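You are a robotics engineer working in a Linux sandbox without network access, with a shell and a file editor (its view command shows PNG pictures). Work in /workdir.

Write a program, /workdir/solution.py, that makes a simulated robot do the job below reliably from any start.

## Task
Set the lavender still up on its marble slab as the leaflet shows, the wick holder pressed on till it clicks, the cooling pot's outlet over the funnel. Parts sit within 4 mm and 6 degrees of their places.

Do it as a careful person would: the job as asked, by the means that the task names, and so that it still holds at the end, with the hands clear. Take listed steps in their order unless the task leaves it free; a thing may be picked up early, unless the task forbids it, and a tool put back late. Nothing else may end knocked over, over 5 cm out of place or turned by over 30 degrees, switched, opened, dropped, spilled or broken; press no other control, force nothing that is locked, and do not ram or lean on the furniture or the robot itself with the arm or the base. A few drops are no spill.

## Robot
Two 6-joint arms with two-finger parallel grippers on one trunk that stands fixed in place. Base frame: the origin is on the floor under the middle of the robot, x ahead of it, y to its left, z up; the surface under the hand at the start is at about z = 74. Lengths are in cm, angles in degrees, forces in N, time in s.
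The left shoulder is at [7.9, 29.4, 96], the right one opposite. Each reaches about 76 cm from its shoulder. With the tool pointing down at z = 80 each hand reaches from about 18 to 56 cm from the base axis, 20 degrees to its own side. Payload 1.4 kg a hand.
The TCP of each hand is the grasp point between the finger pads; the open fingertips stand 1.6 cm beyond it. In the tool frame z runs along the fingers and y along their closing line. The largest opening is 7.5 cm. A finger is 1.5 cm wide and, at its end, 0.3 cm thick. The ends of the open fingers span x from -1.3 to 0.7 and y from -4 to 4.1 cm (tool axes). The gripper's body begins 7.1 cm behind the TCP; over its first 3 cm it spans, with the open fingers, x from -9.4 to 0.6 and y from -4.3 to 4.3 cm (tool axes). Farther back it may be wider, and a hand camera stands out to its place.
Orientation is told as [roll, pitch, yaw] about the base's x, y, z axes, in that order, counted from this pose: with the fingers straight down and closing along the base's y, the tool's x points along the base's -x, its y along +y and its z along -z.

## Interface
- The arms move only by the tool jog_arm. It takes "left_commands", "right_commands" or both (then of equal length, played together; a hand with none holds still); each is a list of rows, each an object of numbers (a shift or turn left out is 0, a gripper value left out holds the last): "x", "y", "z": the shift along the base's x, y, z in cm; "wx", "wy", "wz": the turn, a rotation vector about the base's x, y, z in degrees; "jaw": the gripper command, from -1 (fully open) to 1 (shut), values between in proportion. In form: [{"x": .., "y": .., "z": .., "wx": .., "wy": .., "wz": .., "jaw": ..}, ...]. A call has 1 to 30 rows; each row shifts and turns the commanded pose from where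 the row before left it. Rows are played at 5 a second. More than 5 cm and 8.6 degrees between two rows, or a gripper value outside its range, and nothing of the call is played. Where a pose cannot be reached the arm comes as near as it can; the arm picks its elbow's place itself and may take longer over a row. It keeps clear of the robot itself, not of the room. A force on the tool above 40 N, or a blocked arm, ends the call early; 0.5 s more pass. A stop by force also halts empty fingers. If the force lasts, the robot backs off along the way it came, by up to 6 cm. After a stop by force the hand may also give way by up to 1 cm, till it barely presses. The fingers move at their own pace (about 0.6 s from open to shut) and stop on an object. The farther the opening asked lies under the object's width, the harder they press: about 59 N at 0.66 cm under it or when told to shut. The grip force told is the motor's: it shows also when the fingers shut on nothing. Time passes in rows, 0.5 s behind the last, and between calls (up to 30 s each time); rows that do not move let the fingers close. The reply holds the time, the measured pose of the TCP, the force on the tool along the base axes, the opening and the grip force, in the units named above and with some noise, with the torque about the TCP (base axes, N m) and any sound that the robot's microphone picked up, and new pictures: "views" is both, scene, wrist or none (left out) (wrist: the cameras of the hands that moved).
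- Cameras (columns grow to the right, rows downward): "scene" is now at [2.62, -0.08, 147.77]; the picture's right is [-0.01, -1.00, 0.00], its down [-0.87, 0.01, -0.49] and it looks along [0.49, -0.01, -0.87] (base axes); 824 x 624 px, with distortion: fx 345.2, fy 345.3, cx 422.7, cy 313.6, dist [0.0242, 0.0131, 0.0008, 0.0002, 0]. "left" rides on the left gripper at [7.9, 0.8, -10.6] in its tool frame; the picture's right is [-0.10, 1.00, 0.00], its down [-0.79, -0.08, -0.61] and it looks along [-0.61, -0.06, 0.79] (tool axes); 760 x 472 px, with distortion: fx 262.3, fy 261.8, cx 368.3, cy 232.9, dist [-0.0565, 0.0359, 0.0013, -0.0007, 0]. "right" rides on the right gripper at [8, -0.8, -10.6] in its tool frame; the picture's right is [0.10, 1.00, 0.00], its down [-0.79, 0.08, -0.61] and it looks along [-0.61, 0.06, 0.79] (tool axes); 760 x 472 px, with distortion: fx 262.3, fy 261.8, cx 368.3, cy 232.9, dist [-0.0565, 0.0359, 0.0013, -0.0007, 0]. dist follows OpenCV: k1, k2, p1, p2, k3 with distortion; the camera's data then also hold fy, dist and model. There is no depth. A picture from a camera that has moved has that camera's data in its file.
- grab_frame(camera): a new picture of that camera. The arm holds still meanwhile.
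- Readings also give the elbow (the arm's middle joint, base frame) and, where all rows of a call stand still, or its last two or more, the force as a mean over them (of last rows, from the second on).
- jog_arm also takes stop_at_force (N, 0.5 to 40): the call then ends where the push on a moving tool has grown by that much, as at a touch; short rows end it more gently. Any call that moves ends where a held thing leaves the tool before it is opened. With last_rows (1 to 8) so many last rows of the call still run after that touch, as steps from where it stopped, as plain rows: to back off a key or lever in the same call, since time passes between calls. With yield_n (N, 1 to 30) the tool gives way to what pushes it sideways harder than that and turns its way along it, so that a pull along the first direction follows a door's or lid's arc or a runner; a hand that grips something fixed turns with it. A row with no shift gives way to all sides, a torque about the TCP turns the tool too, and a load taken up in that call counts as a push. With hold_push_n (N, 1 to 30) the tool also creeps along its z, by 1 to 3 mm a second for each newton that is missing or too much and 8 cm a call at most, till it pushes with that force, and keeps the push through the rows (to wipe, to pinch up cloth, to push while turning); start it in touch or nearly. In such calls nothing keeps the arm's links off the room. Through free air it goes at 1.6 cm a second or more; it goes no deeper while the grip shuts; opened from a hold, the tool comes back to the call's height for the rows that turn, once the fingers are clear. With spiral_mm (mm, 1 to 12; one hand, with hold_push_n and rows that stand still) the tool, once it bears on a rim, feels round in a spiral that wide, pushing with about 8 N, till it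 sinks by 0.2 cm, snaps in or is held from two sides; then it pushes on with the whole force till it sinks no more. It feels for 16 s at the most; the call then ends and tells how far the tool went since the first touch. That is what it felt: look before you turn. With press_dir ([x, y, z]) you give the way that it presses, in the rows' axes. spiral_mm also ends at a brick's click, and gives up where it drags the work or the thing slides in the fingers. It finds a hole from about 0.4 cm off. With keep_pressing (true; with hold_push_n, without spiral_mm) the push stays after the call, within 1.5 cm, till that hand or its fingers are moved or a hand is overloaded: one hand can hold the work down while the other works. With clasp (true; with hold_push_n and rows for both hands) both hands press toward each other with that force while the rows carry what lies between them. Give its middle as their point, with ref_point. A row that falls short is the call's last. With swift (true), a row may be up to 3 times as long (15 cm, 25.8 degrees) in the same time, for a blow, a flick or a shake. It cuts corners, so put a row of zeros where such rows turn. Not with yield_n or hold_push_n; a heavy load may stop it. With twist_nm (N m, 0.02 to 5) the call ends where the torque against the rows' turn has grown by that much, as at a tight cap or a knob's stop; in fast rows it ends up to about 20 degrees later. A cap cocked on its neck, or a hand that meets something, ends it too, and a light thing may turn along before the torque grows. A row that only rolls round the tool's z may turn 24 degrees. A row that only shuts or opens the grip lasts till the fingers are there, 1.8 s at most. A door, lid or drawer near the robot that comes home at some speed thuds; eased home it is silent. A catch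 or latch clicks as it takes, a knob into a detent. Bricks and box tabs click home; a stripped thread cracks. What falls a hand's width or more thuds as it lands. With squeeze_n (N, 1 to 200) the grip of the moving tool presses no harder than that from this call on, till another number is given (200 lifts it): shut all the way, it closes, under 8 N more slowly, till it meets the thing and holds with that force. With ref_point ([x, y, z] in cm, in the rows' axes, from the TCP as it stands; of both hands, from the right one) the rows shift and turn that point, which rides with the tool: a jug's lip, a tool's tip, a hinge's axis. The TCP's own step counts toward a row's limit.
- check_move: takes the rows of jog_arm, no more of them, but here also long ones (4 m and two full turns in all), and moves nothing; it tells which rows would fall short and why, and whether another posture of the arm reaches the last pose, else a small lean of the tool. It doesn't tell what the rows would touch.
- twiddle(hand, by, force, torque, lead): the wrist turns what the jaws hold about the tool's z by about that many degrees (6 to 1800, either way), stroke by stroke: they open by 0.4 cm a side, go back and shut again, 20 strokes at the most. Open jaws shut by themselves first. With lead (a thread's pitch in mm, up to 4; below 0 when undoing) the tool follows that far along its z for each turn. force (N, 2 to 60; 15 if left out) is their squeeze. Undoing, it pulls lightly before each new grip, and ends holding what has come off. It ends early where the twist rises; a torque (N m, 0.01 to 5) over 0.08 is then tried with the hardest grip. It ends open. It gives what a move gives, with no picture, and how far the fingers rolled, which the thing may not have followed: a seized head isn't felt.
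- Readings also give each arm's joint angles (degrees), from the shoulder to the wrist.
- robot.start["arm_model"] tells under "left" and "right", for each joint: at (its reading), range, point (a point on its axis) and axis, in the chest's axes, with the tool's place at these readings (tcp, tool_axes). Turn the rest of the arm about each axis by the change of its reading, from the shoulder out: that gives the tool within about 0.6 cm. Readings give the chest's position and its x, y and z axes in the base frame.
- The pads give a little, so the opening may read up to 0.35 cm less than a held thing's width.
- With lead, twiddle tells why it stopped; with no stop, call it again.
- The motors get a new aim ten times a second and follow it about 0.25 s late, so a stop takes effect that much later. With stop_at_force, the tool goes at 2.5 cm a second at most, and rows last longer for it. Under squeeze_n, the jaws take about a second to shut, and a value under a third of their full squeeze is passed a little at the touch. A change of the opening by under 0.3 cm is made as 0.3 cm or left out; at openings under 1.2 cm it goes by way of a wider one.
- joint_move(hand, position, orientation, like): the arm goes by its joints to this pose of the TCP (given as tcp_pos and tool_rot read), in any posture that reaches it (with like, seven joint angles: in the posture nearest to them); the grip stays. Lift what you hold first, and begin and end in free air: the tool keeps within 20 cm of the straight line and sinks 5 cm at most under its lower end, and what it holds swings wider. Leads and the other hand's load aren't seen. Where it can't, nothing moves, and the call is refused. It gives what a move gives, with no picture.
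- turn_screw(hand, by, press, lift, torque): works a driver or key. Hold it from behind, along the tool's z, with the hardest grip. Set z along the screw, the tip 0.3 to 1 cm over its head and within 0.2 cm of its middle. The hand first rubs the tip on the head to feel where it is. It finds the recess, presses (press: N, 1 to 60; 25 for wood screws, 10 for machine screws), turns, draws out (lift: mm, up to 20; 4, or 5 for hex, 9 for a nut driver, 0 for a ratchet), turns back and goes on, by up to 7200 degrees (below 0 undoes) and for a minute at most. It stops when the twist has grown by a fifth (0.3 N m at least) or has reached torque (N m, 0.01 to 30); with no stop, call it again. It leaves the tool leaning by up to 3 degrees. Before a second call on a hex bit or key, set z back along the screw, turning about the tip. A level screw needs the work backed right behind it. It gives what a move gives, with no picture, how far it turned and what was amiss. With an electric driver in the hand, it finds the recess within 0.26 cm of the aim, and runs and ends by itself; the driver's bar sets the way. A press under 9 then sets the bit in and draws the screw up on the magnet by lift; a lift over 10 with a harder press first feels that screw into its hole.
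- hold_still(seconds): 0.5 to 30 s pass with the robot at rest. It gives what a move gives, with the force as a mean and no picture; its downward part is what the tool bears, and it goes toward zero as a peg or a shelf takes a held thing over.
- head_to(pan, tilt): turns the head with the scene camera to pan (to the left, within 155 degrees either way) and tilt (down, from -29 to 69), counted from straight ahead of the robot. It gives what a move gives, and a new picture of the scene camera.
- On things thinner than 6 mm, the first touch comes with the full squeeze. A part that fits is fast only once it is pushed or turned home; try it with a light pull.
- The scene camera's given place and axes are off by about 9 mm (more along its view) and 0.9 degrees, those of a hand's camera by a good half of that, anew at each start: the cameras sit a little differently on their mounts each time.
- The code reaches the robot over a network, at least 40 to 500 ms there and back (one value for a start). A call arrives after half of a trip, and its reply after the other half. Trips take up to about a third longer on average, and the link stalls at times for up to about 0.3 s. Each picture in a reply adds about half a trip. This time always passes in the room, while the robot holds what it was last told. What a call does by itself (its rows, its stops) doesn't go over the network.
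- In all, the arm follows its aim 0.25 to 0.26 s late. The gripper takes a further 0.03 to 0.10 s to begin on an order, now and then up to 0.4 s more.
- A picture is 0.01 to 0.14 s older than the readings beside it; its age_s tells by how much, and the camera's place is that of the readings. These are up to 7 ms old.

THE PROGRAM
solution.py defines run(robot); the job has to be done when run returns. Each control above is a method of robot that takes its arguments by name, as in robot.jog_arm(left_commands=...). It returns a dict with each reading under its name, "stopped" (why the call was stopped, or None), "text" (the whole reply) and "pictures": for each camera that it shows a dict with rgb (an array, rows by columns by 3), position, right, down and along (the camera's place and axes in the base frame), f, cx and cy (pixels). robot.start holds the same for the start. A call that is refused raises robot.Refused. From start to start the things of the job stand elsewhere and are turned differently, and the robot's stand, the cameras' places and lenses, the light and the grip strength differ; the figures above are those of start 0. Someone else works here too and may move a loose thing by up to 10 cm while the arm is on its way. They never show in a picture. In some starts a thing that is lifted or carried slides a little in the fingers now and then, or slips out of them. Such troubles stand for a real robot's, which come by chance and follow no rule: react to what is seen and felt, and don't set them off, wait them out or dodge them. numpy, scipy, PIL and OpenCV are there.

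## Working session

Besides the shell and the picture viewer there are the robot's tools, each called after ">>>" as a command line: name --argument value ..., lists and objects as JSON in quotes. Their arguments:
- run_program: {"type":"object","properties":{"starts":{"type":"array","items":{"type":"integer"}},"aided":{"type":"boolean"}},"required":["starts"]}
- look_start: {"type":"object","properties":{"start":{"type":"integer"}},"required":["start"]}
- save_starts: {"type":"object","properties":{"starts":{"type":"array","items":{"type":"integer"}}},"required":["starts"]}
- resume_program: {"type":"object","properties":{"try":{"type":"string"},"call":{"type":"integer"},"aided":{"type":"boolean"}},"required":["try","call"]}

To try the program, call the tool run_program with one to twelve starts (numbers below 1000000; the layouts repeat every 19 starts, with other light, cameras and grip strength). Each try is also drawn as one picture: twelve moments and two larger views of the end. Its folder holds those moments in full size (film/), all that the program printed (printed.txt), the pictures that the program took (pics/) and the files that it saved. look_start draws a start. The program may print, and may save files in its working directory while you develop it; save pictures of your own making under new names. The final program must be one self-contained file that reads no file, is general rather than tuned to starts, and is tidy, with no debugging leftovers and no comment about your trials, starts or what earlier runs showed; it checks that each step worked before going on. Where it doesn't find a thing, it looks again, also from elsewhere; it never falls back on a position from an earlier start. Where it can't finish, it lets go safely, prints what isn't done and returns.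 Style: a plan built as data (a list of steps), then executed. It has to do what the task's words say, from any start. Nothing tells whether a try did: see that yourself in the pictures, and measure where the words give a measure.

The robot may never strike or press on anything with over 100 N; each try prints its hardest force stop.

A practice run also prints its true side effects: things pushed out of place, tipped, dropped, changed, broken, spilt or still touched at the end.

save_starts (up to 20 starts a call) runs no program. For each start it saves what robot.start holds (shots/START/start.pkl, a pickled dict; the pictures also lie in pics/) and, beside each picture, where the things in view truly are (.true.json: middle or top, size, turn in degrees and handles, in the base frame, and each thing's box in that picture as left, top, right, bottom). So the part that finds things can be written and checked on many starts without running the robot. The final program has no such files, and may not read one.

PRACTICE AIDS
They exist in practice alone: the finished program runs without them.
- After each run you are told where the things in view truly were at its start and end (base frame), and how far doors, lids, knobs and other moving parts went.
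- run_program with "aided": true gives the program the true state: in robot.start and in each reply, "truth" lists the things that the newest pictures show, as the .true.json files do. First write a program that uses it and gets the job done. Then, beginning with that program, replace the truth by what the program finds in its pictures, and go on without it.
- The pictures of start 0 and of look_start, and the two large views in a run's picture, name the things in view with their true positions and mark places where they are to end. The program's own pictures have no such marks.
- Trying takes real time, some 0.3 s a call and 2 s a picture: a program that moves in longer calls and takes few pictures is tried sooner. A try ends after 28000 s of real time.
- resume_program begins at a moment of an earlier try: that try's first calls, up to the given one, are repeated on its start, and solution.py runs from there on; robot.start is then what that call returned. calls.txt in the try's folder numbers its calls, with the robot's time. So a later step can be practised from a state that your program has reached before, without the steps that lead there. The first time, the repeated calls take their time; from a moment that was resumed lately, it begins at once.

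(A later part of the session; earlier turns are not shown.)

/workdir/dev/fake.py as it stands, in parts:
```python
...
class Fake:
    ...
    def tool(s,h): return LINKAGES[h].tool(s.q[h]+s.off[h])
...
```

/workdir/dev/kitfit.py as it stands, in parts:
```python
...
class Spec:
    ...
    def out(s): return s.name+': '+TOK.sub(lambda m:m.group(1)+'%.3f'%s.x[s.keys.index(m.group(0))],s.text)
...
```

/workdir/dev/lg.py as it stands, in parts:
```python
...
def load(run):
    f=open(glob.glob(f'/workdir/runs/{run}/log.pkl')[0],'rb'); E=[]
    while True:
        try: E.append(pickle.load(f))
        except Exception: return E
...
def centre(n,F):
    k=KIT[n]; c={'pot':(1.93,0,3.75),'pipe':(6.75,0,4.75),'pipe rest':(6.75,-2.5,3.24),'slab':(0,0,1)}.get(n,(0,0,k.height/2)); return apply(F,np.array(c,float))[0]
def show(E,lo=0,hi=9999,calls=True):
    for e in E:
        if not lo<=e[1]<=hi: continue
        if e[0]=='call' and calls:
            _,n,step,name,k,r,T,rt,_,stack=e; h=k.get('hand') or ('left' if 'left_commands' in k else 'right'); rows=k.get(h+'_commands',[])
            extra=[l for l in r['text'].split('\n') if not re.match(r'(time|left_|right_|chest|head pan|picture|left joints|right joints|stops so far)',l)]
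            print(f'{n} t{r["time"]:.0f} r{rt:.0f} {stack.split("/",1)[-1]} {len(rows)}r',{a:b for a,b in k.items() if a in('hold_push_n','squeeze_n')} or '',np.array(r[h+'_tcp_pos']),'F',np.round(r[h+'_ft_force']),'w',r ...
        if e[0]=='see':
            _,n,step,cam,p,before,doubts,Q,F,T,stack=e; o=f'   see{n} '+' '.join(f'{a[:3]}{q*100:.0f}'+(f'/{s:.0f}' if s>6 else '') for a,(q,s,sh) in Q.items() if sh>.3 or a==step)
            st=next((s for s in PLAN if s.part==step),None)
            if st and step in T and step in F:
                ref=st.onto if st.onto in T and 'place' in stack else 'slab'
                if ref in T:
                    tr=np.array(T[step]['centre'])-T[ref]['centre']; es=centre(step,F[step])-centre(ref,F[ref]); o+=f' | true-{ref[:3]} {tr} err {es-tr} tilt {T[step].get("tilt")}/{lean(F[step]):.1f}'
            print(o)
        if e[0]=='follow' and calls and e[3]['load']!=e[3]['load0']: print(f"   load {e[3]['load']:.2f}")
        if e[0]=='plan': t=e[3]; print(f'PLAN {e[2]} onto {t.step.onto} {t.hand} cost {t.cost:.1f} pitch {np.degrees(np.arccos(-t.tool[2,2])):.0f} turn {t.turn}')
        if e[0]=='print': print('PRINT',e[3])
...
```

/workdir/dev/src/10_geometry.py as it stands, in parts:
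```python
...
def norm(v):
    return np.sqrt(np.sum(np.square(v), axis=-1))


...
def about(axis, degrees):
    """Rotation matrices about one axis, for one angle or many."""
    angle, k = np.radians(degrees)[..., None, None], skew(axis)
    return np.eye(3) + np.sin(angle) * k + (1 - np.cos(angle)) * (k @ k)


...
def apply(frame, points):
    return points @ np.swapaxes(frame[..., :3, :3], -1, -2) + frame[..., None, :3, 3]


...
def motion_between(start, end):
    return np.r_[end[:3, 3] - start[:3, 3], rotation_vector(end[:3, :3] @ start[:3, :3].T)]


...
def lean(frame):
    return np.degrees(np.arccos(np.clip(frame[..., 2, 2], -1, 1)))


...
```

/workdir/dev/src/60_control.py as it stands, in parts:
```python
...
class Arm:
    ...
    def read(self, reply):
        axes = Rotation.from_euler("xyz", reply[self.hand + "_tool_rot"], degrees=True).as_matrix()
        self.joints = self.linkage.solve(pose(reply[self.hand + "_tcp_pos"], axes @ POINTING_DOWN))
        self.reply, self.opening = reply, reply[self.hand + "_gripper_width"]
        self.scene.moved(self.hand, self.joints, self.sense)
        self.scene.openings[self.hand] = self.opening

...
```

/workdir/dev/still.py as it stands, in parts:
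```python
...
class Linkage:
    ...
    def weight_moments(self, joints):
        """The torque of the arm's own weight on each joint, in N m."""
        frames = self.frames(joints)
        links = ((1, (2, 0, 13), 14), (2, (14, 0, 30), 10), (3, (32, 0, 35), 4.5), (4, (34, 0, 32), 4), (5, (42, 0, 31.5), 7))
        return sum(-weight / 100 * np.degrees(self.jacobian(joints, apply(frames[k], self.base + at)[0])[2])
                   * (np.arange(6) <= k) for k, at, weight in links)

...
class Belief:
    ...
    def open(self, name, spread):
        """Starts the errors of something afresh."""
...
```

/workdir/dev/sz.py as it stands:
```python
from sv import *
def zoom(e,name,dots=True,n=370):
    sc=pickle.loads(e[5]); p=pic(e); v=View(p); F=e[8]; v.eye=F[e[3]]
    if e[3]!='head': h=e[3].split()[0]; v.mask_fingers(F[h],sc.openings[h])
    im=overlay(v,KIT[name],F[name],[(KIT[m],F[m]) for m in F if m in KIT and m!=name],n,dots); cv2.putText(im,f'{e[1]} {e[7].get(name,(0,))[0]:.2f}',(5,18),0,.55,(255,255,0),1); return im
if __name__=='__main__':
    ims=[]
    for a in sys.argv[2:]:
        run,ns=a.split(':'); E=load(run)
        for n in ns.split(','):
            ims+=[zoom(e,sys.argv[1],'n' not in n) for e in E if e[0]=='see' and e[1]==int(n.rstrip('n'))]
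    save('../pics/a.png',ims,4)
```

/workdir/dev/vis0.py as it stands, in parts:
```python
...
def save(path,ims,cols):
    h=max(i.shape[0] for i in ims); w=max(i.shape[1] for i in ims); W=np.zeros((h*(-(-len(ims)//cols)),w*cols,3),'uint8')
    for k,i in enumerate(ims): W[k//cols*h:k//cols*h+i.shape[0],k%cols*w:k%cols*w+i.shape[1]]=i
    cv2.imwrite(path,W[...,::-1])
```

```bash
cd /workdir/dev; export OMP_NUM_THREADS=1 OPENBLAS_NUM_THREADS=1; python - <<'E'
s=open('lg.py').read()
s=s.replace('''def show(E,''','''def world_yaw(E):
    """yaw of the belief's frame against the true one, from the parts at the first pick"""
    T={}
    for e in E:
        if e[0]=='see':
            T={**e[9],**T}; F=e[8]
            if e[2]=='wick holder': break
    N=[n for n in T if n in F and n not in('leaflet','burner','wick holder')]
    if len(N)<3: return np.eye(3)
    A=np.array([centre(n,F[n])[:2]@[1,1j] for n in N]); B=np.array([np.array(T[n]['centre'][:2])@[1,1j] for n in N])
    for _ in range(2):
        r=np.vdot(A-A.mean(),B-B.mean()); r/=abs(r); k=abs((A-A.mean())*r-B+B.mean())<1.5; A,B=(A[k],B[k]) if k.sum()>2 else (A,B)
    return about(UP,np.degrees(np.angle(r)))
def show(E,''')
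s=s.replace("def show(E,lo=0,hi=9999,calls=True):\n","def show(E,lo=0,hi=9999,calls=True):\n    W=world_yaw(E)\n")
s=s.replace("es=centre(step,F[step])-centre(ref,F[ref]);","es=W@(centre(step,F[step])-centre(ref,F[ref]));")
open('lg.py','w').write(s)
E
cat > acc.py <<'E'
from lg import *
def table(run):
    E=load(run); W=world_yaw(E); out={}
    for e in E:
        if e[0]=='see' and e[2] in e[9] and e[2] in e[8]:
            n=e[2]; st=next(s for s in PLAN if s.part==n); F,T=e[8],e[9]; tag='/'.join(e[10].split('/')[1:3]); ref=st.onto if st.onto in T and 'place' in tag else 'slab'
            if ref not in T: continue
            err=W@(centre(n,F[n])-centre(ref,F[ref]))-np.array(T[n]['centre'])+T[ref]['centre']
            out.setdefault(n,[]).append((tag,err,e[7].get(n,(0,))[0],T[n]['tilt'],lean(F[n])))
    return out
if __name__=='__main__':
    R={r:table(r) for r in sys.argv[1:]}
    for st in PLAN:
        for r,t in R.items():
            if st.part in t: print(st.part[:5].ljust(5),r[-3:],' '.join(f"{tag[1]}{tag.split('/')[1][0]}{norm(e[:2])*10:.1f},{e[2]*10:+.1f}q{q*100:.0f}"+(f't{a}/{b:.0f}' if max(a,b)>2.5 else '') for tag,e,q,a,b in t[st.part][1:9]))
E
python acc.py 012_start0 012_start1 012_start3 012_start4
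```

```text
burne rt0 is2.5,+0.2q65 iw1.8,+0.8q71 lw2.2,-0.6q63 lw1.6,-0.7q69 lw0.9,-0.0q65 ls1.1,-0.2q64
burne rt1 is2.1,-0.1q53 iw2.9,-0.4q67 lw2.2,+0.0q57 lw1.3,-0.2q57 lw1.7,-0.7q59 ls1.7,+0.7q62
burne rt3 is1.8,-0.3q56 iw0.9,+0.1q59 lw0.6,+2.1q52 lw1.0,+1.5q67 lw0.5,+0.7q72 ls0.4,+0.6q62
burne rt4 is1.0,+0.1q52 iw0.6,-1.1q57 lw0.7,-0.2q66 lw0.6,-0.2q68 lw0.3,+0.4q64 ls0.4,+0.5q64
wick  rt0 is0.4,+0.7q66 iw0.4,-0.2q52 lw0.4,-0.3q57 lw0.8,-0.7q61 lw0.4,-0.3q66 ls0.1,+0.2q60
wick  rt1 is1.6,+0.9q58 iw0.3,+0.5q59 lw0.7,+0.3q50 lw0.7,+0.4q53 lw0.2,-0.3q57 ls0.6,-0.6q52
wick  rt3 is0.7,+0.4q62 iw0.8,+0.2q53 lw0.6,+0.4q41 lw0.6,+1.3q48 lw0.9,+0.7q47 ls0.7,+0.1q50
wick  rt4 is0.7,+0.6q56 iw0.3,-0.2q67 lw0.6,-0.5q74 lw0.4,-0.9q71 lw0.9,-0.5q70 ls0.4,+0.0q64
trive rt0 is0.8,-0.3q62 iw0.9,+0.1q64 lw0.9,+0.6q61 lw0.9,-0.1q61 lw0.9,+0.6q62 ls0.8,+0.3q63
trive rt1 is1.3,+0.3q55 iw0.9,+0.8q53 lw0.5,+0.6q51 lw1.2,-0.2q50 lw1.1,-0.3q50 ls1.0,+0.4q53
trive rt3 is0.9,+0.0q53 iw1.4,+1.0q51 lw0.6,+0.9q45 lw1.1,+1.2q44 lw1.1,+0.5q46 ls0.8,-0.2q49
trive rt4 is0.4,+0.1q63 iw0.3,+0.9q58 lw1.0,-0.0q58 lw0.1,+0.2q57 lw0.9,+0.8q55 ls0.8,+0.4q56
boile rt0 is0.3,+0.2q58 iw1.4,+0.7q62 lw2.0,+0.6q44 lw1.1,+1.2q40 lw0.7,+0.2q43 lw0.7,+0.3q47 lw1.0,+0.4q47 ls0.4,+0.2q55
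boile rt1 is2.2,+0.1q48 is1.3,+0.2q42 is1.5,+0.1q50 iw1.8,+0.6q54 lw0.4,+1.2q52 lw0.3,+0.8q56 lw0.1,+0.9q59 ls0.1,+0.9q52
boile rt3 is0.4,-0.2q40 iw0.6,+0.9q44 lw1.0,+1.2q43 lw0.4,+0.9q44 lw0.4,-0.0q42 ls1.1,+1.0q50
boile rt4 is1.8,-0.1q51 iw1.7,+0.8q44 lw0.3,+0.7q43 lw0.3,+0.8q41 lw0.3,+0.6q43 ls0.7,+0.8q49
colum rt0 is0.4,+0.7q68 iw0.2,+0.5q62 lw1.3,+0.3q51 lw1.2,+0.1q49 lw0.7,+0.1q56 ls1.0,+0.6q52
colum rt1 is2.9,+0.7q56 iw3.0,+0.9q46 lw0.8,+0.7q48 lw0.2,+0.5q47 lw0.9,+0.8q52 ls0.1,+1.2q49
colum rt3 is1.5,+0.6q53 iw1.1,-0.0q55 lw0.0,+1.1q48 lw0.4,+0.9q44 lw0.2,+0.9q45 ls0.1,+1.1q46
colum rt4 is2.4,+0.6q59 iw3.1,+1.7q55 lw0.8,+0.1q57 lw0.1,+0.5q52 lw0.6,-0.3q53 ls0.6,+0.7q52
sieve rt0 is0.3,-0.3q62 iw0.4,-0.2q47 lw0.8,-0.5q51 lw1.2,+0.0q53 lw0.8,-0.3q69 ls0.5,-0.4q66
sieve rt1 is2.3,+0.3q42 iw2.4,-0.1q40 lw1.1,+0.4q48 lw1.2,-0.3q54 lw1.0,+0.3q61 ls0.9,+0.4q61
sieve rt3 is1.2,-0.0q54 iw1.9,+0.4q40 lw1.0,-0.0q56 lw1.0,+0.6q57 lw0.4,+0.5q69 ls0.6,+0.5q76
sieve rt4 is89.7,+0.1q0 is1.0,+0.1q47 is0.7,+0.2q52 is0.7,+0.2q53 iw0.7,+0.4q54 lw0.3,+0.3q54 lw0.7,+0.4q50 lw1.7,+0.4q61
dome  rt0 is1.0,-0.3q46 iw0.8,-0.1q53 lw1.2,-0.2q55 lw1.1,-0.7q56 lw0.9,-0.3q52 ls0.4,-1.0q57
dome  rt1 is2.1,-0.2q45 iw3.4,-0.3q55 lw1.6,-0.2q48 lw1.2,-0.6q40 lw0.1,+0.1q42 ls0.3,-0.2q51
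dome  rt3 is0.8,-0.5q44 iw3.0,-0.2q49 lw1.0,-0.2q47 lw1.0,-0.4q48 lw0.7,+0.4q44 ls1.0,-0.2q45
dome  rt4 is0.9,-0.0q47 iw1.5,+0.5q50 lw1.4,-0.3q49 lw0.5,-0.6q43 lw0.5,-0.9q56 ls1.0,-0.7q50
flask rt0 is1.5,+0.1q55 iw1.5,-0.3q54 lw1.8,-0.0q62 lw1.5,-0.2q59 lw2.0,-0.8q59 ls1.0,-0.6q50
flask rt1 is1.0,+0.1q50 iw2.5,+1.7q52 lw1.9,+3.2q52 lw2.4,+2.7q52 lw1.4,+2.0q53 lw1.8,+2.9q55 lw1.0,+1.6q57 lw1.7,+1.9q54
flask rt3 is2.9,-0.1q30 iw10.3,-3.9q34t0/10
flask rt4 is1.5,+0.1q50 iw0.9,-0.6q47 lw0.6,-0.1q57 lw1.2,-0.1q56 lw0.7,+0.2q60 ls0.7,+0.1q56
funne rt0 is0.6,+0.9q70 iw1.2,+1.1q61 lw0.8,+0.2q49 lw0.5,-0.2q50 lw1.2,+2.1q57 ls0.4,+2.3q65
funne rt4 is1.5,+0.6q68 iw1.2,+0.3q57 lw0.5,+0.6q62 lw0.6,+1.4q62 lw1.1,+1.4q61 ls1.6,+2.0q69
pedes rt0 is0.6,-0.0q61 is0.7,+0.1q62 is0.9,+0.0q64 is0.8,-0.1q64 iw1.3,-0.1q63 lw1.1,+0.7q57 lw0.8,+1.2q61 lw0.7,+0.6q56
pedes rt4 is0.7,-0.0q61 iw1.5,+0.3q56 lw0.8,+0.2q54 lw1.0,+0.6q57 lw1.3,+0.0q53 ls1.3,-0.1q58
pot   rt0 is1.4,+0.6q50 iw2.2,+0.9q61 lw2.1,+1.4q60 lw2.3,+1.1q58 lw1.7,+1.4q60 ls1.5,+2.1q68
pot   rt4 is1.8,+0.7q55 iw2.5,-0.2q59t4/4 lw1.1,+2.0q65 lw1.8,+1.2q66 lw1.5,+1.4q65 ls1.0,+2.1q62
coil  rt0 is0.3,+0.9q45 iw0.7,+0.2q52 lw1.2,+0.0q48 lw1.7,-0.4q45 lw1.1,+1.0q44 ls1.3,+0.1q59
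coil  rt4 is3.4,+0.5q55 iw3.2,-0.3q54 lw1.3,+0.4q49 lw1.7,-0.2q45 lw1.3,+0.2q40 ls1.3,+0.3q50
pipe  rt0 is1.5,-0.6q50 iw1.0,-0.5q44 lw3.6,+2.3q37 lw2.6,+1.7q42 lw5.8,+3.5q46 lw6.3,+3.1q42 lw6.6,+1.9q44 lw1.1,+0.6q43
pipe  rt4 is2.1,-0.4q42 iw2.5,-0.1q43 lw2.6,+1.8q37 lw0.7,+0.9q42 lw1.6,+0.4q41 ls0.3,+1.5q44
therm rt4 is2.8,+0.3q41 iw2.7,-0.5q14t9/1 lw3.7,+1.2q13t10/0 lw3.4,+0.9q14t10/0 lw2.5,+0.9q11t10/0 ls0.7,-0.1q52
```

```bash
cd /workdir/dev; export OMP_NUM_THREADS=1 OPENBLAS_NUM_THREADS=1; python lg.py 012_start0 203 242 | cut -c1-190 | grep -v "^   load"; python - <<'E'
from lg import *
E=load('012_start0')
for e in E:
    if e[0]=='see' and e[1]>=208:
        F=e[8]; ft=apply(F['pipe'],KIT['pipe'].feet); print(e[1],ft[0]-apply(F['dome'],np.array([0,0,6.6]))[0],ft[1]-apply(F['coil'],np.array([0,0,10.5]))[0],e[9].get('pipe'))
E
```

```text
203 t519 r1875 place/glide 5r  [ 42.03  -5.13 100.2 ] F [5. 4. 0.] w 2.21 
   see203 pot60 boi41 dom38 col29 tri37 the50 coi45 | true-pot [-0.2  2.3  9.2] err [ 0.05 -0.16 -0.04] tilt 0/0.6
204 t521 r1884 place/trim/trim 3r  [ 42.06  -5.23 100.22] F [ 2.  2. -1.] w 2.21 
205 t522 r1889 place/trim/trim 3r  [ 42.08  -5.26 100.23] F [ 3.  2. -1.] w 2.21 
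206 t523 r1894 place/trim/trim 3r  [ 42.09  -5.27 100.25] F [ 3.  4. -0.] w 2.21 
207 t524 r1899 place/trim/trim 3r  [ 42.09  -5.28 100.27] F [ 4.  3. -1.] w 2.21 
208 t526 r1908 place/glide 5r  [42.2  -5.33 99.04] F [4. 4. 2.] w 2.21 
209 t528 r1921 place/glide 6r  [42.12 -5.27 96.82] F [5. 4. 1.] w 2.21 
210 t530 r1932 place/trim/trim 3r  [42.09 -5.23 96.87] F [4. 3. 1.] w 2.21 
211 t531 r1945 place/glide 6r  [41.96 -5.08 95.08] F [0. 0. 1.] w 2.21 
212 t534 r1961 place/glide 7r  [41.84 -5.04 93.34] F [-0. -1.  3.] w 2.21 
   see212 sla38 pot49 boi39 col16 tri38 fun53 the39 coi44 | true-pot [-0.2  1.9  2.3] err [ 0.1  -0.03  0.1 ] tilt 0/0.4
213 t536 r1988 place/release/push 4r  [41.81 -5.01 93.32] F [-0. -1.  4.] w 2.21 
214 t537 r1996 place/release/set_opening 1r  [41.81 -5.01 93.31] F [-0. -1.  1.] w 4.32 
215 t539 r2004 place/release/glide 7r  [41.81 -5.16 97.61] F [ 0.  0. -3.] w 4.32 
   see215 pot51 boi36 dom38 col23 tri35 the46 coi59 | true-pot [-0.2  1.9  2.4] err [ 0.13 -0.04  0.01] tilt 0/0.5
PLAN pipe onto dome right cost 1.5 pitch 42 turn 0.0
216 t544 r2022 pick/go/travel 15r  [ 59.   -31.52  90.17] F [-5.  2.  0.] w 3.61 
   see216 sla34 pot31 coi4 fla43 dom30 fun27 the41 pip50 | true-sla [ 16.5 -35.6   4.4] err [-0.02 -0.16 -0.06] tilt 0/0.0
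217 t547 r2033 pick/glide 8r  [ 58.71 -31.09  85.75] F [ 1. -2.  1.] w 3.61 
   see217 pip59 sla41 pot22 boi22 tri35 fla47 the40 fun32 pip50 | true-sla [ 16.5 -35.6   4.4] err [-0.01 -0.15 -0.06] tilt 0/0.0
218 t550 r2041 pick/glide 5r  [ 58.54 -30.82  84.68] F [-0. -1.  2.] w 3.61 
219 t551 r2044 pick/trim 3r  [ 58.43 -30.76  84.39] F [-3. -1.  1.] w 3.61 
220 t552 r2049 pick/set_opening 1r {'squeeze_n': 60.0} [ 58.43 -30.76  84.38] F [-3.  1.  2.] w 1.53 
221 t554 r2063 pick/glide 8r  [ 58.53 -30.77  88.42] F [-1.  0. -5.] w 1.53 
   see221 pip57 sla40 pot30 coi35 fla41 fun37 the46 pip44 | true-sla [ 16.4 -35.6   8.1] err [-0.03 -0.1  -0.05] tilt 1/0.7
222 t560 r2096 place/go/travel 18r  [ 41.9    8.36 106.3 ] F [-1. -2.  1.] w 1.53 
   see222 dom58 pip37 | true-dom [ 0.1 -6.1  5.8] err [-0.14 -0.34  0.23] tilt 1/1.2
223 t563 r2112 place/glide 6r  [ 42.05   8.13 104.19] F [5. 6. 2.] w 1.53 
   see223 dom48 pip42 | true-dom [ 0.  -6.3  3.6] err [-0.14 -0.22  0.17] tilt 1/0.1
224 t564 r2122 place/trim/trim 3r  [ 42.22   8.02 104.16] F [ 0.  1. -1.] w 1.53 
225 t566 r2128 place/trim/trim 3r  [ 42.19   8.01 104.16] F [ 2.  3. -0.] w 1.53 
226 t567 r2134 place/trim/trim 3r  [ 42.07   7.88 104.01] F [ 2.  1. -1.] w 1.53 
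227 t569 r2157 place/glide 6r  [ 42.1    7.86 102.83] F [4. 6. 3.] w 1.53 
   see227 dom46 pip46 | true-dom [ 0.  -6.7  2.2] err [-0.44 -0.37  0.35] tilt 1/1.7
228 t571 r2193 place/glide 3r  [ 42.09   7.8  102.8 ] F [3. 5. 2.] w 1.53 
229 t573 r2211 place/glide 4r  [ 42.18   7.9  105.63] F [-5. -5. -5.] w 1.53 
230 t574 r2221 place/glide 5r  [ 42.25   8.13 104.75] F [5. 5. 2.] w 1.53 
   see230 dom52 pip42 | true-dom [ 0.5 -6.4  4. ] err [-0.47 -0.41  0.31] tilt 1/0.4
231 t577 r2231 place/trim/trim 3r  [ 42.15   8.17 104.43] F [0. 0. 1.] w 1.53 
232 t578 r2239 place/trim/trim 3r  [ 42.15   8.25 104.1 ] F [-0. -1.  0.] w 1.53 
233 t579 r2245 place/trim/trim 3r  [ 42.19   8.2  104.14] F [1. 1. 0.] w 1.53 
234 t581 r2252 place/trim/trim 3r  [ 42.15   8.25 104.07] F [-2. -3. -1.] w 1.53 
235 t583 r2278 place/glide 7r  [ 42.54   8.31 103.95] F [4. 4. 4.] w 1.53 
   see235 dom49 pip44 | true-dom [ 0.7 -6.1  3.4] err [-0.46 -0.48  0.19] tilt 1/1.0
236 t586 r2324 place/glide 6r  [ 42.65   8.31 103.91] F [3. 5. 4.] w 1.53 
237 t587 r2342 place/glide 3r  [ 42.85   8.44 105.57] F [-4. -3. -5.] w 1.53 
238 t589 r2350 place/glide 5r  [ 42.37   8.23 105.62] F [2. 3. 2.] w 1.53 
   see238 dom54 pip43 | true-dom [ 0.4 -6.1  5. ] err [ 0.1  -0.05  0.06] tilt 1/1.2
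239 t591 r2360 place/trim/trim 3r  [ 42.04   7.77 104.16] F [2. 3. 1.] w 1.53 
240 t593 r2382 place/glide 7r  [ 42.14   8.01 103.44] F [4. 5. 4.] w 1.53 
   see240 dom38 pip38 | true-dom [-0.1 -6.7  2.9] err [ 0.28 -0.   -0.01] tilt 1/0.5
241 t595 r2411 place/glide 4r  [ 42.16   8.1  103.35] F [4. 4. 3.] w 1.53 
242 t596 r2426 place/glide 4r  [ 42.31   8.18 105.77] F [-5. -4. -5.] w 1.53 
PRINT Trying again: the pipe does not go into its seat.
PRINT Stopped: cannot set it down
212 [ 16.02 -38.33 -18.71] [ 16.39 -38.37 -18.7 ] {'name': 'swan neck pipe', 'centre': [58.8, -37.1, 79.4], 'size': [15.6, 2.1, 9.5], 'yaw': -89.0, 'tilt': 0, 'foot_top_z': [74.6, 84.1]}
215 [ 16.01 -38.32 -18.72] [ 16.35 -38.34 -18.71] {'name': 'swan neck pipe', 'centre': [58.8, -37.1, 79.4], 'size': [15.6, 2.1, 9.5], 'yaw': -89.0, 'tilt': 0, 'foot_top_z': [74.6, 84.1]}
216 [ 16.01 -38.31 -18.72] [ 16.43 -38.26 -18.81] {'name': 'swan neck pipe', 'centre': [58.8, -37.1, 79.4], 'size': [15.6, 2.1, 9.5], 'yaw': -89.0, 'tilt': 0, 'foot_top_z': [74.6, 84.1]}
217 [ 16.02 -38.31 -18.73] [ 16.44 -38.26 -18.81] {'name': 'swan neck pipe', 'centre': [58.8, -37.1, 79.4], 'size': [15.6, 2.1, 9.5], 'yaw': -89.0, 'tilt': 0, 'foot_top_z': [74.6, 84.1]}
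221 [ 15.94 -38.25 -15.  ] [ 16.16 -38.23 -15.08] {'name': 'swan neck pipe', 'centre': [58.7, -37.1, 83.1], 'size': [15.6, 2.1, 9.5], 'yaw': -89.0, 'tilt': 1, 'foot_top_z': [78.3, 87.9]}
222 [0.   0.32 2.77] [0.18 0.4  2.53] {'name': 'swan neck pipe', 'centre': [42.6, 1.6, 100.4], 'size': [15.6, 2.1, 9.5], 'yaw': -90.0, 'tilt': 1, 'foot_top_z': [95.6, 105.2]}
223 [-0.1   0.23  0.42] [0.03 0.23 0.37] {'name': 'swan neck pipe', 'centre': [42.5, 1.4, 98.2], 'size': [15.6, 2.1, 9.5], 'yaw': -90.0, 'tilt': 1, 'foot_top_z': [93.4, 103.0]}
227 [-0.23 -0.33 -0.97] [-0.54 -0.42 -0.69] {'name': 'swan neck pipe', 'centre': [42.5, 1.1, 96.8], 'size': [15.6, 2.1, 9.5], 'yaw': -90.0, 'tilt': 1, 'foot_top_z': [92.0, 101.7]}
230 [ 0.18 -0.07  0.96] [ 0.1  -0.05  0.91] {'name': 'swan neck pipe', 'centre': [43.0, 1.4, 98.6], 'size': [15.6, 2.1, 9.5], 'yaw': -90.0, 'tilt': 1, 'foot_top_z': [93.8, 103.5]}
235 [0.44 0.16 0.16] [0.29 0.13 0.26] {'name': 'swan neck pipe', 'centre': [43.2, 1.7, 98.0], 'size': [15.6, 2.1, 9.5], 'yaw': -90.0, 'tilt': 1, 'foot_top_z': [93.2, 102.7]}
238 [0.5  0.59 1.83] [0.76 0.69 1.54] {'name': 'swan neck pipe', 'centre': [42.9, 1.7, 99.6], 'size': [15.6, 2.1, 9.5], 'yaw': -91.0, 'tilt': 1, 'foot_top_z': [94.8, 104.4]}
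240 [ 0.3   0.04 -0.47] [ 0.3   0.06 -0.51] {'name': 'swan neck pipe', 'centre': [42.5, 1.1, 97.6], 'size': [15.6, 2.1, 9.5], 'yaw': -92.0, 'tilt': 1, 'foot_top_z': [92.7, 102.5]}
```

```bash
cd /workdir/dev; export OMP_NUM_THREADS=1 OPENBLAS_NUM_THREADS=1; python - <<'E'
from lg import *
for e in load('012_start4'):
    if e[0]=='see' and e[2] in('pipe','thermometer'): print(e[1],e[10].split('/',1)[1],{k[:4]:round(v[0],2) for k,v in e[7].items()})
E
python sv.py 012_start0:222w,227w,227,227n
```

```text
200 pick/sight/study {'pipe': np.float64(0.41), 'slab': np.float64(0.59), 'pot': np.float64(0.41), 'coil': np.float64(0.09), 'pede': np.float64(0.34), 'triv': np.float64(0.24), 'flas': np.float64(0.47), 'colu': np.float64(0.28), 'funn': np.float64(0.36), 'ther': np.float64(0.53)}
201 pick/sight/study {'pipe': np.float64(0.42), 'slab': np.float64(0.62), 'pot': np.float64(0.46), 'triv': np.float64(0.35), 'flas': np.float64(0.42), 'funn': np.float64(0.37), 'ther': np.float64(0.39)}
204 pick/watch/study {'pipe': np.float64(0.43), 'slab': np.float64(0.56), 'pot': np.float64(0.38), 'coil': np.float64(0.21), 'pede': np.float64(0.39), 'triv': np.float64(0.25), 'flas': np.float64(0.41), 'colu': np.float64(0.24), 'funn': np.float64(0.33), 'ther': np.float64(0.47)}
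205 place/watch/study {'dome': np.float64(0.52), 'pipe': np.float64(0.37)}
206 place/watch/study {'dome': np.float64(0.42), 'pipe': np.float64(0.42)}
211 place/watch/study {'dome': np.float64(0.37), 'pipe': np.float64(0.41)}
215 place/sight/study {'dome': np.float64(0.49), 'pipe': np.float64(0.44)}
216 pick/sight/study {'ther': np.float64(0.43)}
217 pick/sight/study {'ther': np.float64(0.41)}
222 pick/watch/study {'ther': np.float64(0.14)}
224 place/watch/study {'pipe': np.float64(0.44), 'dome': np.float64(0.44), 'ther': np.float64(0.13)}
225 place/watch/study {'pipe': np.float64(0.42), 'dome': np.float64(0.42), 'ther': np.float64(0.14)}
230 place/watch/study {'pipe': np.float64(0.37), 'dome': np.float64(0.36), 'ther': np.float64(0.11)}
233 place/sight/study {'pipe': np.float64(0.46), 'dome': np.float64(0.48), 'ther': np.float64(0.52)}
```

View /workdir/pics/a.png

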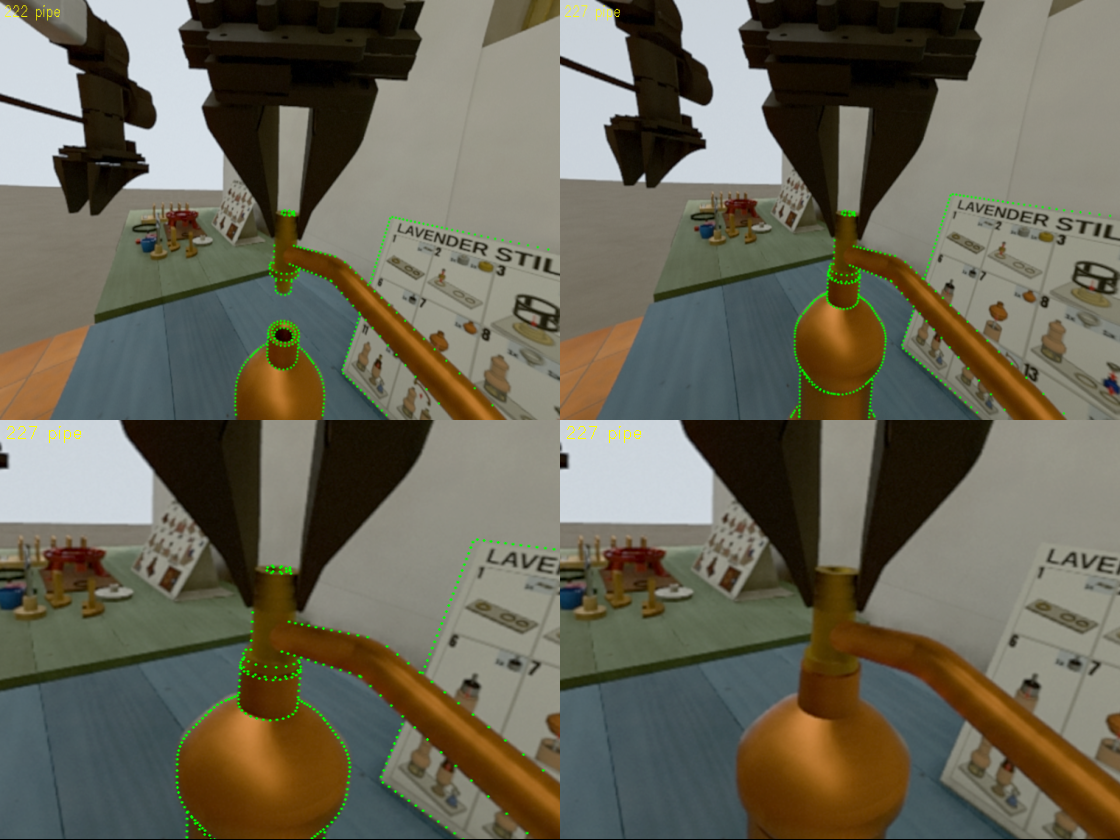

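```bash
cd /workdir/dev; export OMP_NUM_THREADS=1 OPENBLAS_NUM_THREADS=1; python lg.py 012_start4 216 234 | cut -c1-190 | grep -v "^   load"; python sz.py thermometer 012_start4:217,217n,222,222n,225,225n,233,233n
```

```text
216 t612 r2375 pick/go/travel 25r  [ 66.76 -34.67  80.41] F [-4.  1.  1.] w 5.05 
   see216 the43 | true-sla [ 28.9 -34.7   0.1] err [0.13 0.23 0.04] tilt 0/0.0
217 t615 r2383 pick/glide 7r  [ 67.14 -34.34  77.2 ] F [-1.  1.  2.] w 5.05 
   see217 the41 | true-sla [ 28.9 -34.7   0.1] err [0.14 0.23 0.03] tilt 0/0.0
218 t618 r2389 pick/glide 5r  [ 67.52 -34.36  76.83] F [-7.  1.  1.] w 5.05 
219 t619 r2395 pick/trim 3r  [ 67.53 -34.34  76.51] F [ 2. -1.  2.] w 5.05 
220 t621 r2398 pick/trim 3r  [ 66.67 -34.18  75.27] F [2. 0. 1.] w 5.05 
221 t623 r2404 pick/set_opening 1r {'squeeze_n': 22} [ 66.65 -34.22  75.26] F [-2.  0.  1.] w 3.02 
222 t626 r2414 pick/glide 7r  [ 66.28 -34.2   78.94] F [-0.  0. -3.] w 3.02 
   see222 the14 | true-sla [ 28.4 -34.4   3.7] err [ 0.26 -0.04 -0.05] tilt 9/0.9
223 t636 r2450 place/go/travel 30r  [ 38.66   8.68 105.07] F [4. 3. 2.] w 3.02 
224 t637 r2456 place/go/travel 3r  [ 38.2    8.75 104.97] F [6. 4. 2.] w 3.02 
   see224 pip44 dom44 the13 | true-pip [-0.1  7.2  7.7] err [-0.   -0.37  0.12] tilt 10/0.4
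225 t640 r2470 place/glide 5r  [ 38.28   8.65 103.54] F [6. 5. 2.] w 3.02 
   see225 pip42 dom42 the14 | true-pip [-0.1  7.1  6.3] err [-0.03 -0.34  0.09] tilt 10/0.2
226 t643 r2480 place/trim/trim 3r  [ 38.37   8.55 103.27] F [1. 2. 1.] w 3.02 
227 t644 r2487 place/trim/trim 3r  [ 38.53   8.76 103.39] F [0. 0. 0.] w 3.02 
228 t646 r2494 place/trim/trim 3r  [ 38.5    8.78 103.37] F [1. 2. 2.] w 3.02 
229 t648 r2500 place/trim/trim 3r  [ 38.42   8.8  103.35] F [1. 2. 2.] w 3.02 
230 t650 r2530 place/glide 7r  [ 38.49   8.46 102.07] F [3. 5. 3.] w 3.02 
   see230 pip37 dom36 the11 | true-pip [0.  6.8 4.8] err [ 0.09 -0.23  0.09] tilt 10/0.4
231 t652 r2569 place/glide 3r  [ 38.51   8.58 102.03] F [-1. -1.  0.] w 3.02 
232 t654 r2584 place/release/set_opening 1r  [ 38.55   8.78 102.15] F [-1. -0. -0.] w 5.03 
233 t656 r2592 place/release/glide 7r  [ 38.41   8.62 106.85] F [-4. -5. -3.] w 5.03 
   see233 pip46 dom48 the52 | true-pip [0.  6.7 4.8] err [ 0.04 -0.05 -0.01] tilt 0/0.4
234 t662 r2609 go/travel 22r  [ 24.78 -47.81 100.15] F [ 2. -3.  1.] w 5.03 
```

View /workdir/pics/a.png

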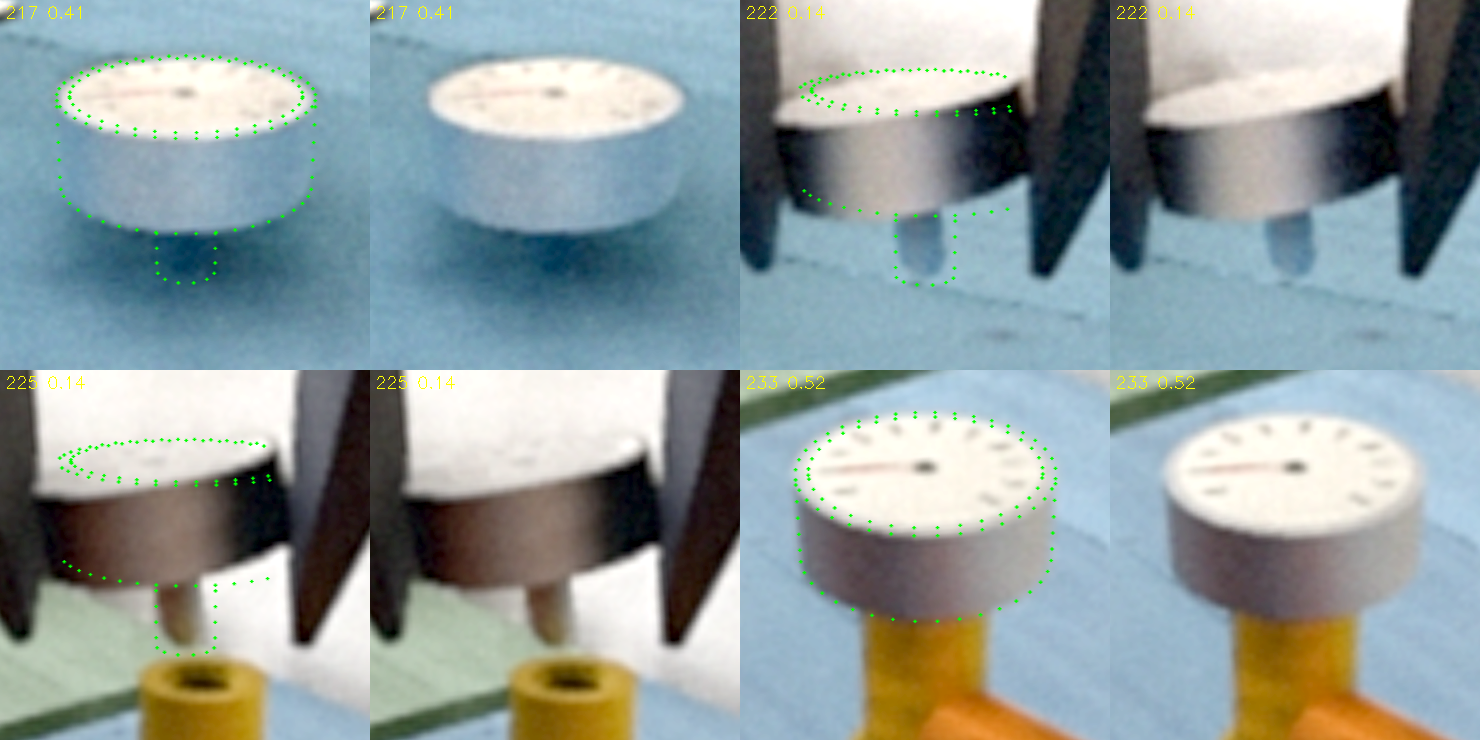

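```bash
cd /workdir/dev; export OMP_NUM_THREADS=1 OPENBLAS_NUM_THREADS=1; cat > miss.py <<'E'
from lg import *
def rows(runs):
    for run in runs:
        for e in load(run):
            if e[0]=='follow':
                d=dict(e[3],run=run,n=e[1],step=e[2]); lk=LINKAGES[d['h']]; d['m']=d['goal']-d['q']; d['c']=motion_between(lk.tool(d['q']),lk.tool(d['goal']))[:3]; yield d
if __name__=='__main__':
    D=list(rows(sys.argv[1:]))
    for st in PLAN:
        print(st.part,KIT[st.part].weight,[[round(float(d['load']),2) for d in D if d['run']==r and d['step']==st.part and d['load']!=d['load0']][-1:] for r in sys.argv[1:]])
    for d in D:
        if norm(d['c'])>.62 and 'press' not in d['stack']: print(d['run'][-2:],d['n'],d['step'][:5],d['stack'].split('/',1)[1][-22:],'c',d['c'],'m',d['m'],'dq',np.round(d['goal']-d['q0']),'q',np.round(d['q']))
E
python miss.py 012_start0 012_start4 | cut -c1-220; python miss.py 012_start1 012_start3 | head -8
```

```text
burner 1.0 [[0.79], [0.55]]
wick holder 0.2 [[-0.08], [0.12]]
trivet 1.2 [[1.74], [1.73]]
boiler 2.8 [[1.96], [2.69]]
column 1.0 [[0.59], [0.81]]
sieve 0.4 [[0.67], [0.31]]
dome 1.2 [[1.24], [0.94]]
flask 0.6 [[0.45], [0.4]]
funnel 0.15 [[-0.04], [0.28]]
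pedestal 1.0 [[0.68], [1.2]]
pot 1.8 [[1.58], [0.95]]
coil 1.2 [[0.9], [1.33]]
pipe 0.9 [[1.32], [0.71]]
thermometer 0.2 [[], [0.35]]
t0 41 wick  place/glide c [ 0.03  0.01 -0.72] m [-0.1   0.69  0.72 -1.6  -0.21 -0.2 ] dq [-0.  1.  1. -2. -0.  0.] q [32. 37. 96. 30. 91.  1.]
t0 95 sieve pick/glide c [-0.3   0.19 -0.54] m [-0.13  0.34  0.53 -0.2   0.11  0.03] dq [ 0.  1.  1. -2. -0.  0.] q [ 8. 45. 83. 25. 89. -4.]
t0 112 dome pick/go/travel c [-0.2   0.17 -0.61] m [-0.07  0.24  0.72 -0.36  0.04 -0.06] dq [-11.  28. -10. -27. -12. -17.] q [ 22.  47.  69.  27.  80. -17.]
t0 119 dome place/go/travel c [-0.59 -0.1  -0.62] m [ 0.56 -0.03  0.89  0.43  0.17  0.37] dq [ 11. -38.  17.  20.  13.  18.] q [32. 10. 85. 46. 92.  0.]
t0 125 dome place/glide c [-0.25  0.   -0.57] m [ 0.33 -0.13  1.29 -0.8   0.41  0.08] dq [ 1. -0.  4. -3.  2.  4.] q [32. 10. 96. 37. 92.  0.]
t0 167 pedes pick/go/travel c [ 0.18 -0.5  -0.71] m [-0.2   0.84 -0.13  0.04  0.98 -0.59] dq [ 73.  45. -34. -39.  -0.   1.] q [30. 51. 59. 42. 89. -2.]
t0 216 pipe pick/go/travel c [-0.38  0.52 -0.8 ] m [ 0.4   0.15  1.39 -0.77 -0.28  0.37] dq [-44.  21.  -9. -11. -37. -55.] q [ -9.  41.  73.  38.  55. -53.]
t0 229 pipe place/glide c [-0.11 -0.12 -0.61] m [-0.03  0.08  0.82 -0.1  -0.09 -0.02] dq [-0.  1. -6.  6.  0.  0.] q [46. 26. 65. 43. 87. -4.]
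t0 235 pipe place/glide c [-0.49 -0.08 -1.56] m [ 0.17  0.82  0.98  0.6  -0.4   0.29] dq [-0. -1.  5. -5. -1. -0.] q [46. 24. 72. 35. 87. -5.]
t0 236 pipe place/glide c [-0.53 -0.23 -1.47] m [-0.13  0.65  0.9   0.99 -1.03  0.51] dq [-0. -1.  5. -4. -2. -0.] q [46. 22. 77. 30. 86. -6.]
t0 238 pipe place/glide c [-0.28 -0.15 -1.46] m [ 0.06  0.99  0.45  1.01 -0.16 -0.13] dq [-0.  1. -1.  4. -1.  1.] q [45. 23. 72. 35. 85. -6.]
t0 240 pipe place/glide c [-0.21 -0.32 -0.83] m [-0.22 -0.06  1.29 -0.09 -0.44  0.04] dq [ 0. -1.  6. -5.  0. -0.] q [46. 21. 79. 30. 87. -5.]
t0 241 pipe place/glide c [-0.34 -0.15 -0.78] m [ 0.03  0.03  1.03  0.07 -0.26  0.49] dq [ 0. -0.  2. -2. -1. -0.] q [46. 21. 80. 28. 86. -6.]
t4 41 wick  place/glide c [-0.06 -0.01 -0.7 ] m [ 0.09  0.93  0.26 -0.98  0.09  0.1 ] dq [-0.  1.  0. -1. -0.  0.] q [ 21.  37. 101.  42.  77.  77.]
t4 80 colum pick/glide c [0.13 0.03 0.74] m [ 0.01 -0.6  -0.41  0.52  0.06  0.05] dq [-0. -4. -4.  8. -0. -0.] q [-12.  51.  69.  23.  88.  -6.]
t4 205 pipe place/go/travel c [ 0.03 -0.19 -0.67] m [-0.13  0.71 -0.16  0.75  0.15  0.18] dq [ 56.  -0. -35.  21.  34.  46.] q [51. 26. 64. 48. 92. -0.]
t4 218 therm pick/glide c [-0.3   0.14 -0.9 ] m [ 0.06  1.36 -1.18  1.16 -0.12  0.01] dq [ 0.  2. -1. -1. -0.  0.] q [ -8.  69.  52.  23.  67. -31.]
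t4 219 therm pick/trim c [-0.3   0.11 -0.56] m [ 0.03  0.63 -0.38  0.75 -0.15  0.03] dq [ 0.  1.  0.  0. -0.  0.] q [ -8.  69.  52.  23.  67. -31.]
t4 220 therm pick/trim c [ 0.52 -0.06  0.65] m [-0.02  0.09 -1.34  0.34 -0.05  0.36] dq [ 0.  0.  1. -1.  0.  1.] q [ -8.  69.  55.  21.  67. -31.]
t4 222 therm pick/glide c [ 0.36 -0.02  0.82] m [ 0.03 -0.46 -0.65  0.24 -0.02 -0.01] dq [ 0. -4. -2.  6.  0. -0.] q [ -8.  65.  54.  27.  67. -30.]
burner 1.0 [[0.58], [0.75]]
wick holder 0.2 [[-0.17], [0.21]]
trivet 1.2 [[1.24], [1.39]]
boiler 2.8 [[2.3], [2.4]]
column 1.0 [[0.76], [0.62]]
sieve 0.4 [[0.39], [0.33]]
dome 1.2 [[0.93], [0.86]]
flask 0.6 [[0.55], [0.63]]
```

```bash
cd /workdir/dev; export OMP_NUM_THREADS=1 OPENBLAS_NUM_THREADS=1; cat > fr.py <<'E'
from miss import *
import matplotlib; matplotlib.use('Agg'); import matplotlib.pyplot as plt
E
python -c "import matplotlib" 2>&1 | tail -1; cat > fr.py <<'E'
from miss import *
WT=dict(zip([s.part for s in PLAN],[.67,.1,1.5,2.3,.7,.42,1,.5,.1,.95,1.3,1.1,1,.25]))
def data(runs):
    D=[d for d in rows(runs) if 'press' not in d['stack'] and not(d['run'] in('012_start1','012_start3') and d['h']=='right' and d['step']) and not (d['run']=='012_start0' and d['n']>226)]
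    for d in D: d['y']=d['cmd']-d['q']-(WT[d['step']] if d['load'] else 0)*d['give']; d['M']=LINKAGES[d['h']].weight_moments(d['q'])
    return [d for d in D if not(d['load'] and 'place/glide' in d['stack'])]
if __name__=='__main__':
  D=data(sys.argv[1:]); ims=[]
  for j in range(6):
    K=[d for d in D if (d['q']-d['q0'])[j]*d['sense'][j]>.25]
    y=np.array([d['y'][j] for d in K]); s=np.array([d['sense'][j] for d in K]); M=np.array([d['M'][j] for d in K]); dq=np.array([abs(d['q']-d['q0'])[j] for d in K]); q=np.array([d['q'][j] for d in K])
    g=np.array([hash(d['run']+d['h'])%1000 for d in K]); G=(g[:,None]==np.unique(g))*1.
    o=f'J{j+1} n{len(K)} miss {np.std([d["m"][j] for d in K]):.2f}'
    for tag,A in (('base',np.c_[s,1+0*s]),('+M',np.c_[s,1+0*s,s*abs(M),M]),('+dq',np.c_[s,1+0*s,s*abs(M),M,s*np.minimum(dq,3)/3]),('+run',np.c_[s*abs(M),M,G*s[:,None],G])):
        c=np.linalg.lstsq(A,y,rcond=None)[0]; o+=f' | {tag} {np.std(y-A@c):.2f} {c[:5] if tag!="+run" else c}'
    print(o)
    if 0<j<4:
      for x,lab in ((M,'M'),(q,'q')):
        im=np.full((330,480,3),255,np.uint8)
        for a,b,k in zip(x,y,g): cv2.circle(im,(int(10+460*(a-x.min())/np.ptp(x)),int(165-50*b)),2,[int(v) for v in np.random.default_rng(k).integers(0,220,3)],-1)
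        for t in range(-3,4): cv2.line(im,(0,165-50*t),(480,165-50*t),(200,200,200))
        cv2.putText(im,f'J{j+1} {lab} {x.min():.1f}..{x.max():.1f}',(5,15),0,.5,(0,0,0)); ims.append(im)
  save('../pics/a.png',ims[::2]+ims[1::2],3)
E
python fr.py 012_start0 012_start1 012_start3 012_start4
```

```text
ModuleNotFoundError: No module named 'matplotlib'
J1 n172 miss 0.17 | base 0.17 [0.36 0.  ] | +M 0.17 [0.36 0.   0.   0.  ] | +dq 0.16 [0.3  0.01 0.   0.   0.07] | +run 0.16 [ 0.   -0.    0.41  0.37  0.32  0.34  0.41  0.31  0.32  0.35  0.08 -0.01 -0.06  0.    0.   -0.03  0.04 -0.04]
J2 n304 miss 0.36 | base 0.37 [ 1.58 -0.19] | +M 0.22 [ 0.34  0.    0.14 -0.03] | +dq 0.22 [ 0.3   0.01  0.14 -0.03  0.06] | +run 0.21 [ 0.14 -0.03  0.34  0.35  0.34  0.24  0.39  0.26  0.36  0.36  0.01  0.09  0.02  0.06  0.07 -0.02 -0.01 -0.11]
J3 n292 miss 0.38 | base 0.38 [ 1.01 -0.23] | +M 0.38 [ 0.55  0.21  0.09 -0.08] | +dq 0.38 [ 0.46  0.2   0.09 -0.08  0.11] | +run 0.35 [ 0.09 -0.08  0.54  0.49  0.42  0.71  0.63  0.46  0.61  0.57  0.13  0.13  0.29  0.24  0.16  0.2   0.29  0.45]
J4 n316 miss 0.32 | base 0.34 [ 1.12 -0.03] | +M 0.34 [ 1.05 -0.06  0.14  0.06] | +dq 0.33 [ 0.96 -0.06  0.15  0.06  0.1 ] | +run 0.30 [ 0.12  0.1   0.99  0.94  1.27  1.02  1.08  1.25  1.09  0.99  0.09 -0.05  0.09 -0.09 -0.03 -0.11 -0.11 -0.23]
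J5 n188 miss 0.22 | base 0.21 [1.02 0.01] | +M 0.21 [ 0.98  0.02  0.6  -0.18] | +dq 0.21 [ 1.    0.02  0.59 -0.21 -0.02] | +run 0.17 [ 0.52 -0.25  0.93  1.1   0.9   0.87  1.09  0.97  1.07  0.79  0.07 -0.03 -0.1   0.1  -0.03  0.03  0.06  0.06]
J6 n244 miss 0.21 | base 0.20 [0.78 0.02] | +M 0.20 [ 0.78  0.02  7.29 12.9 ] | +dq 0.20 [ 0.73  0.02  9.88 15.45  0.06] | +run 0.18 [25.33 18.14  0.77  0.78  0.63  0.81  0.92  0.78  0.63  0.67  0.09 -0.02 -0.09  0.12  0.03  0.02  0.01 -0.02]
```

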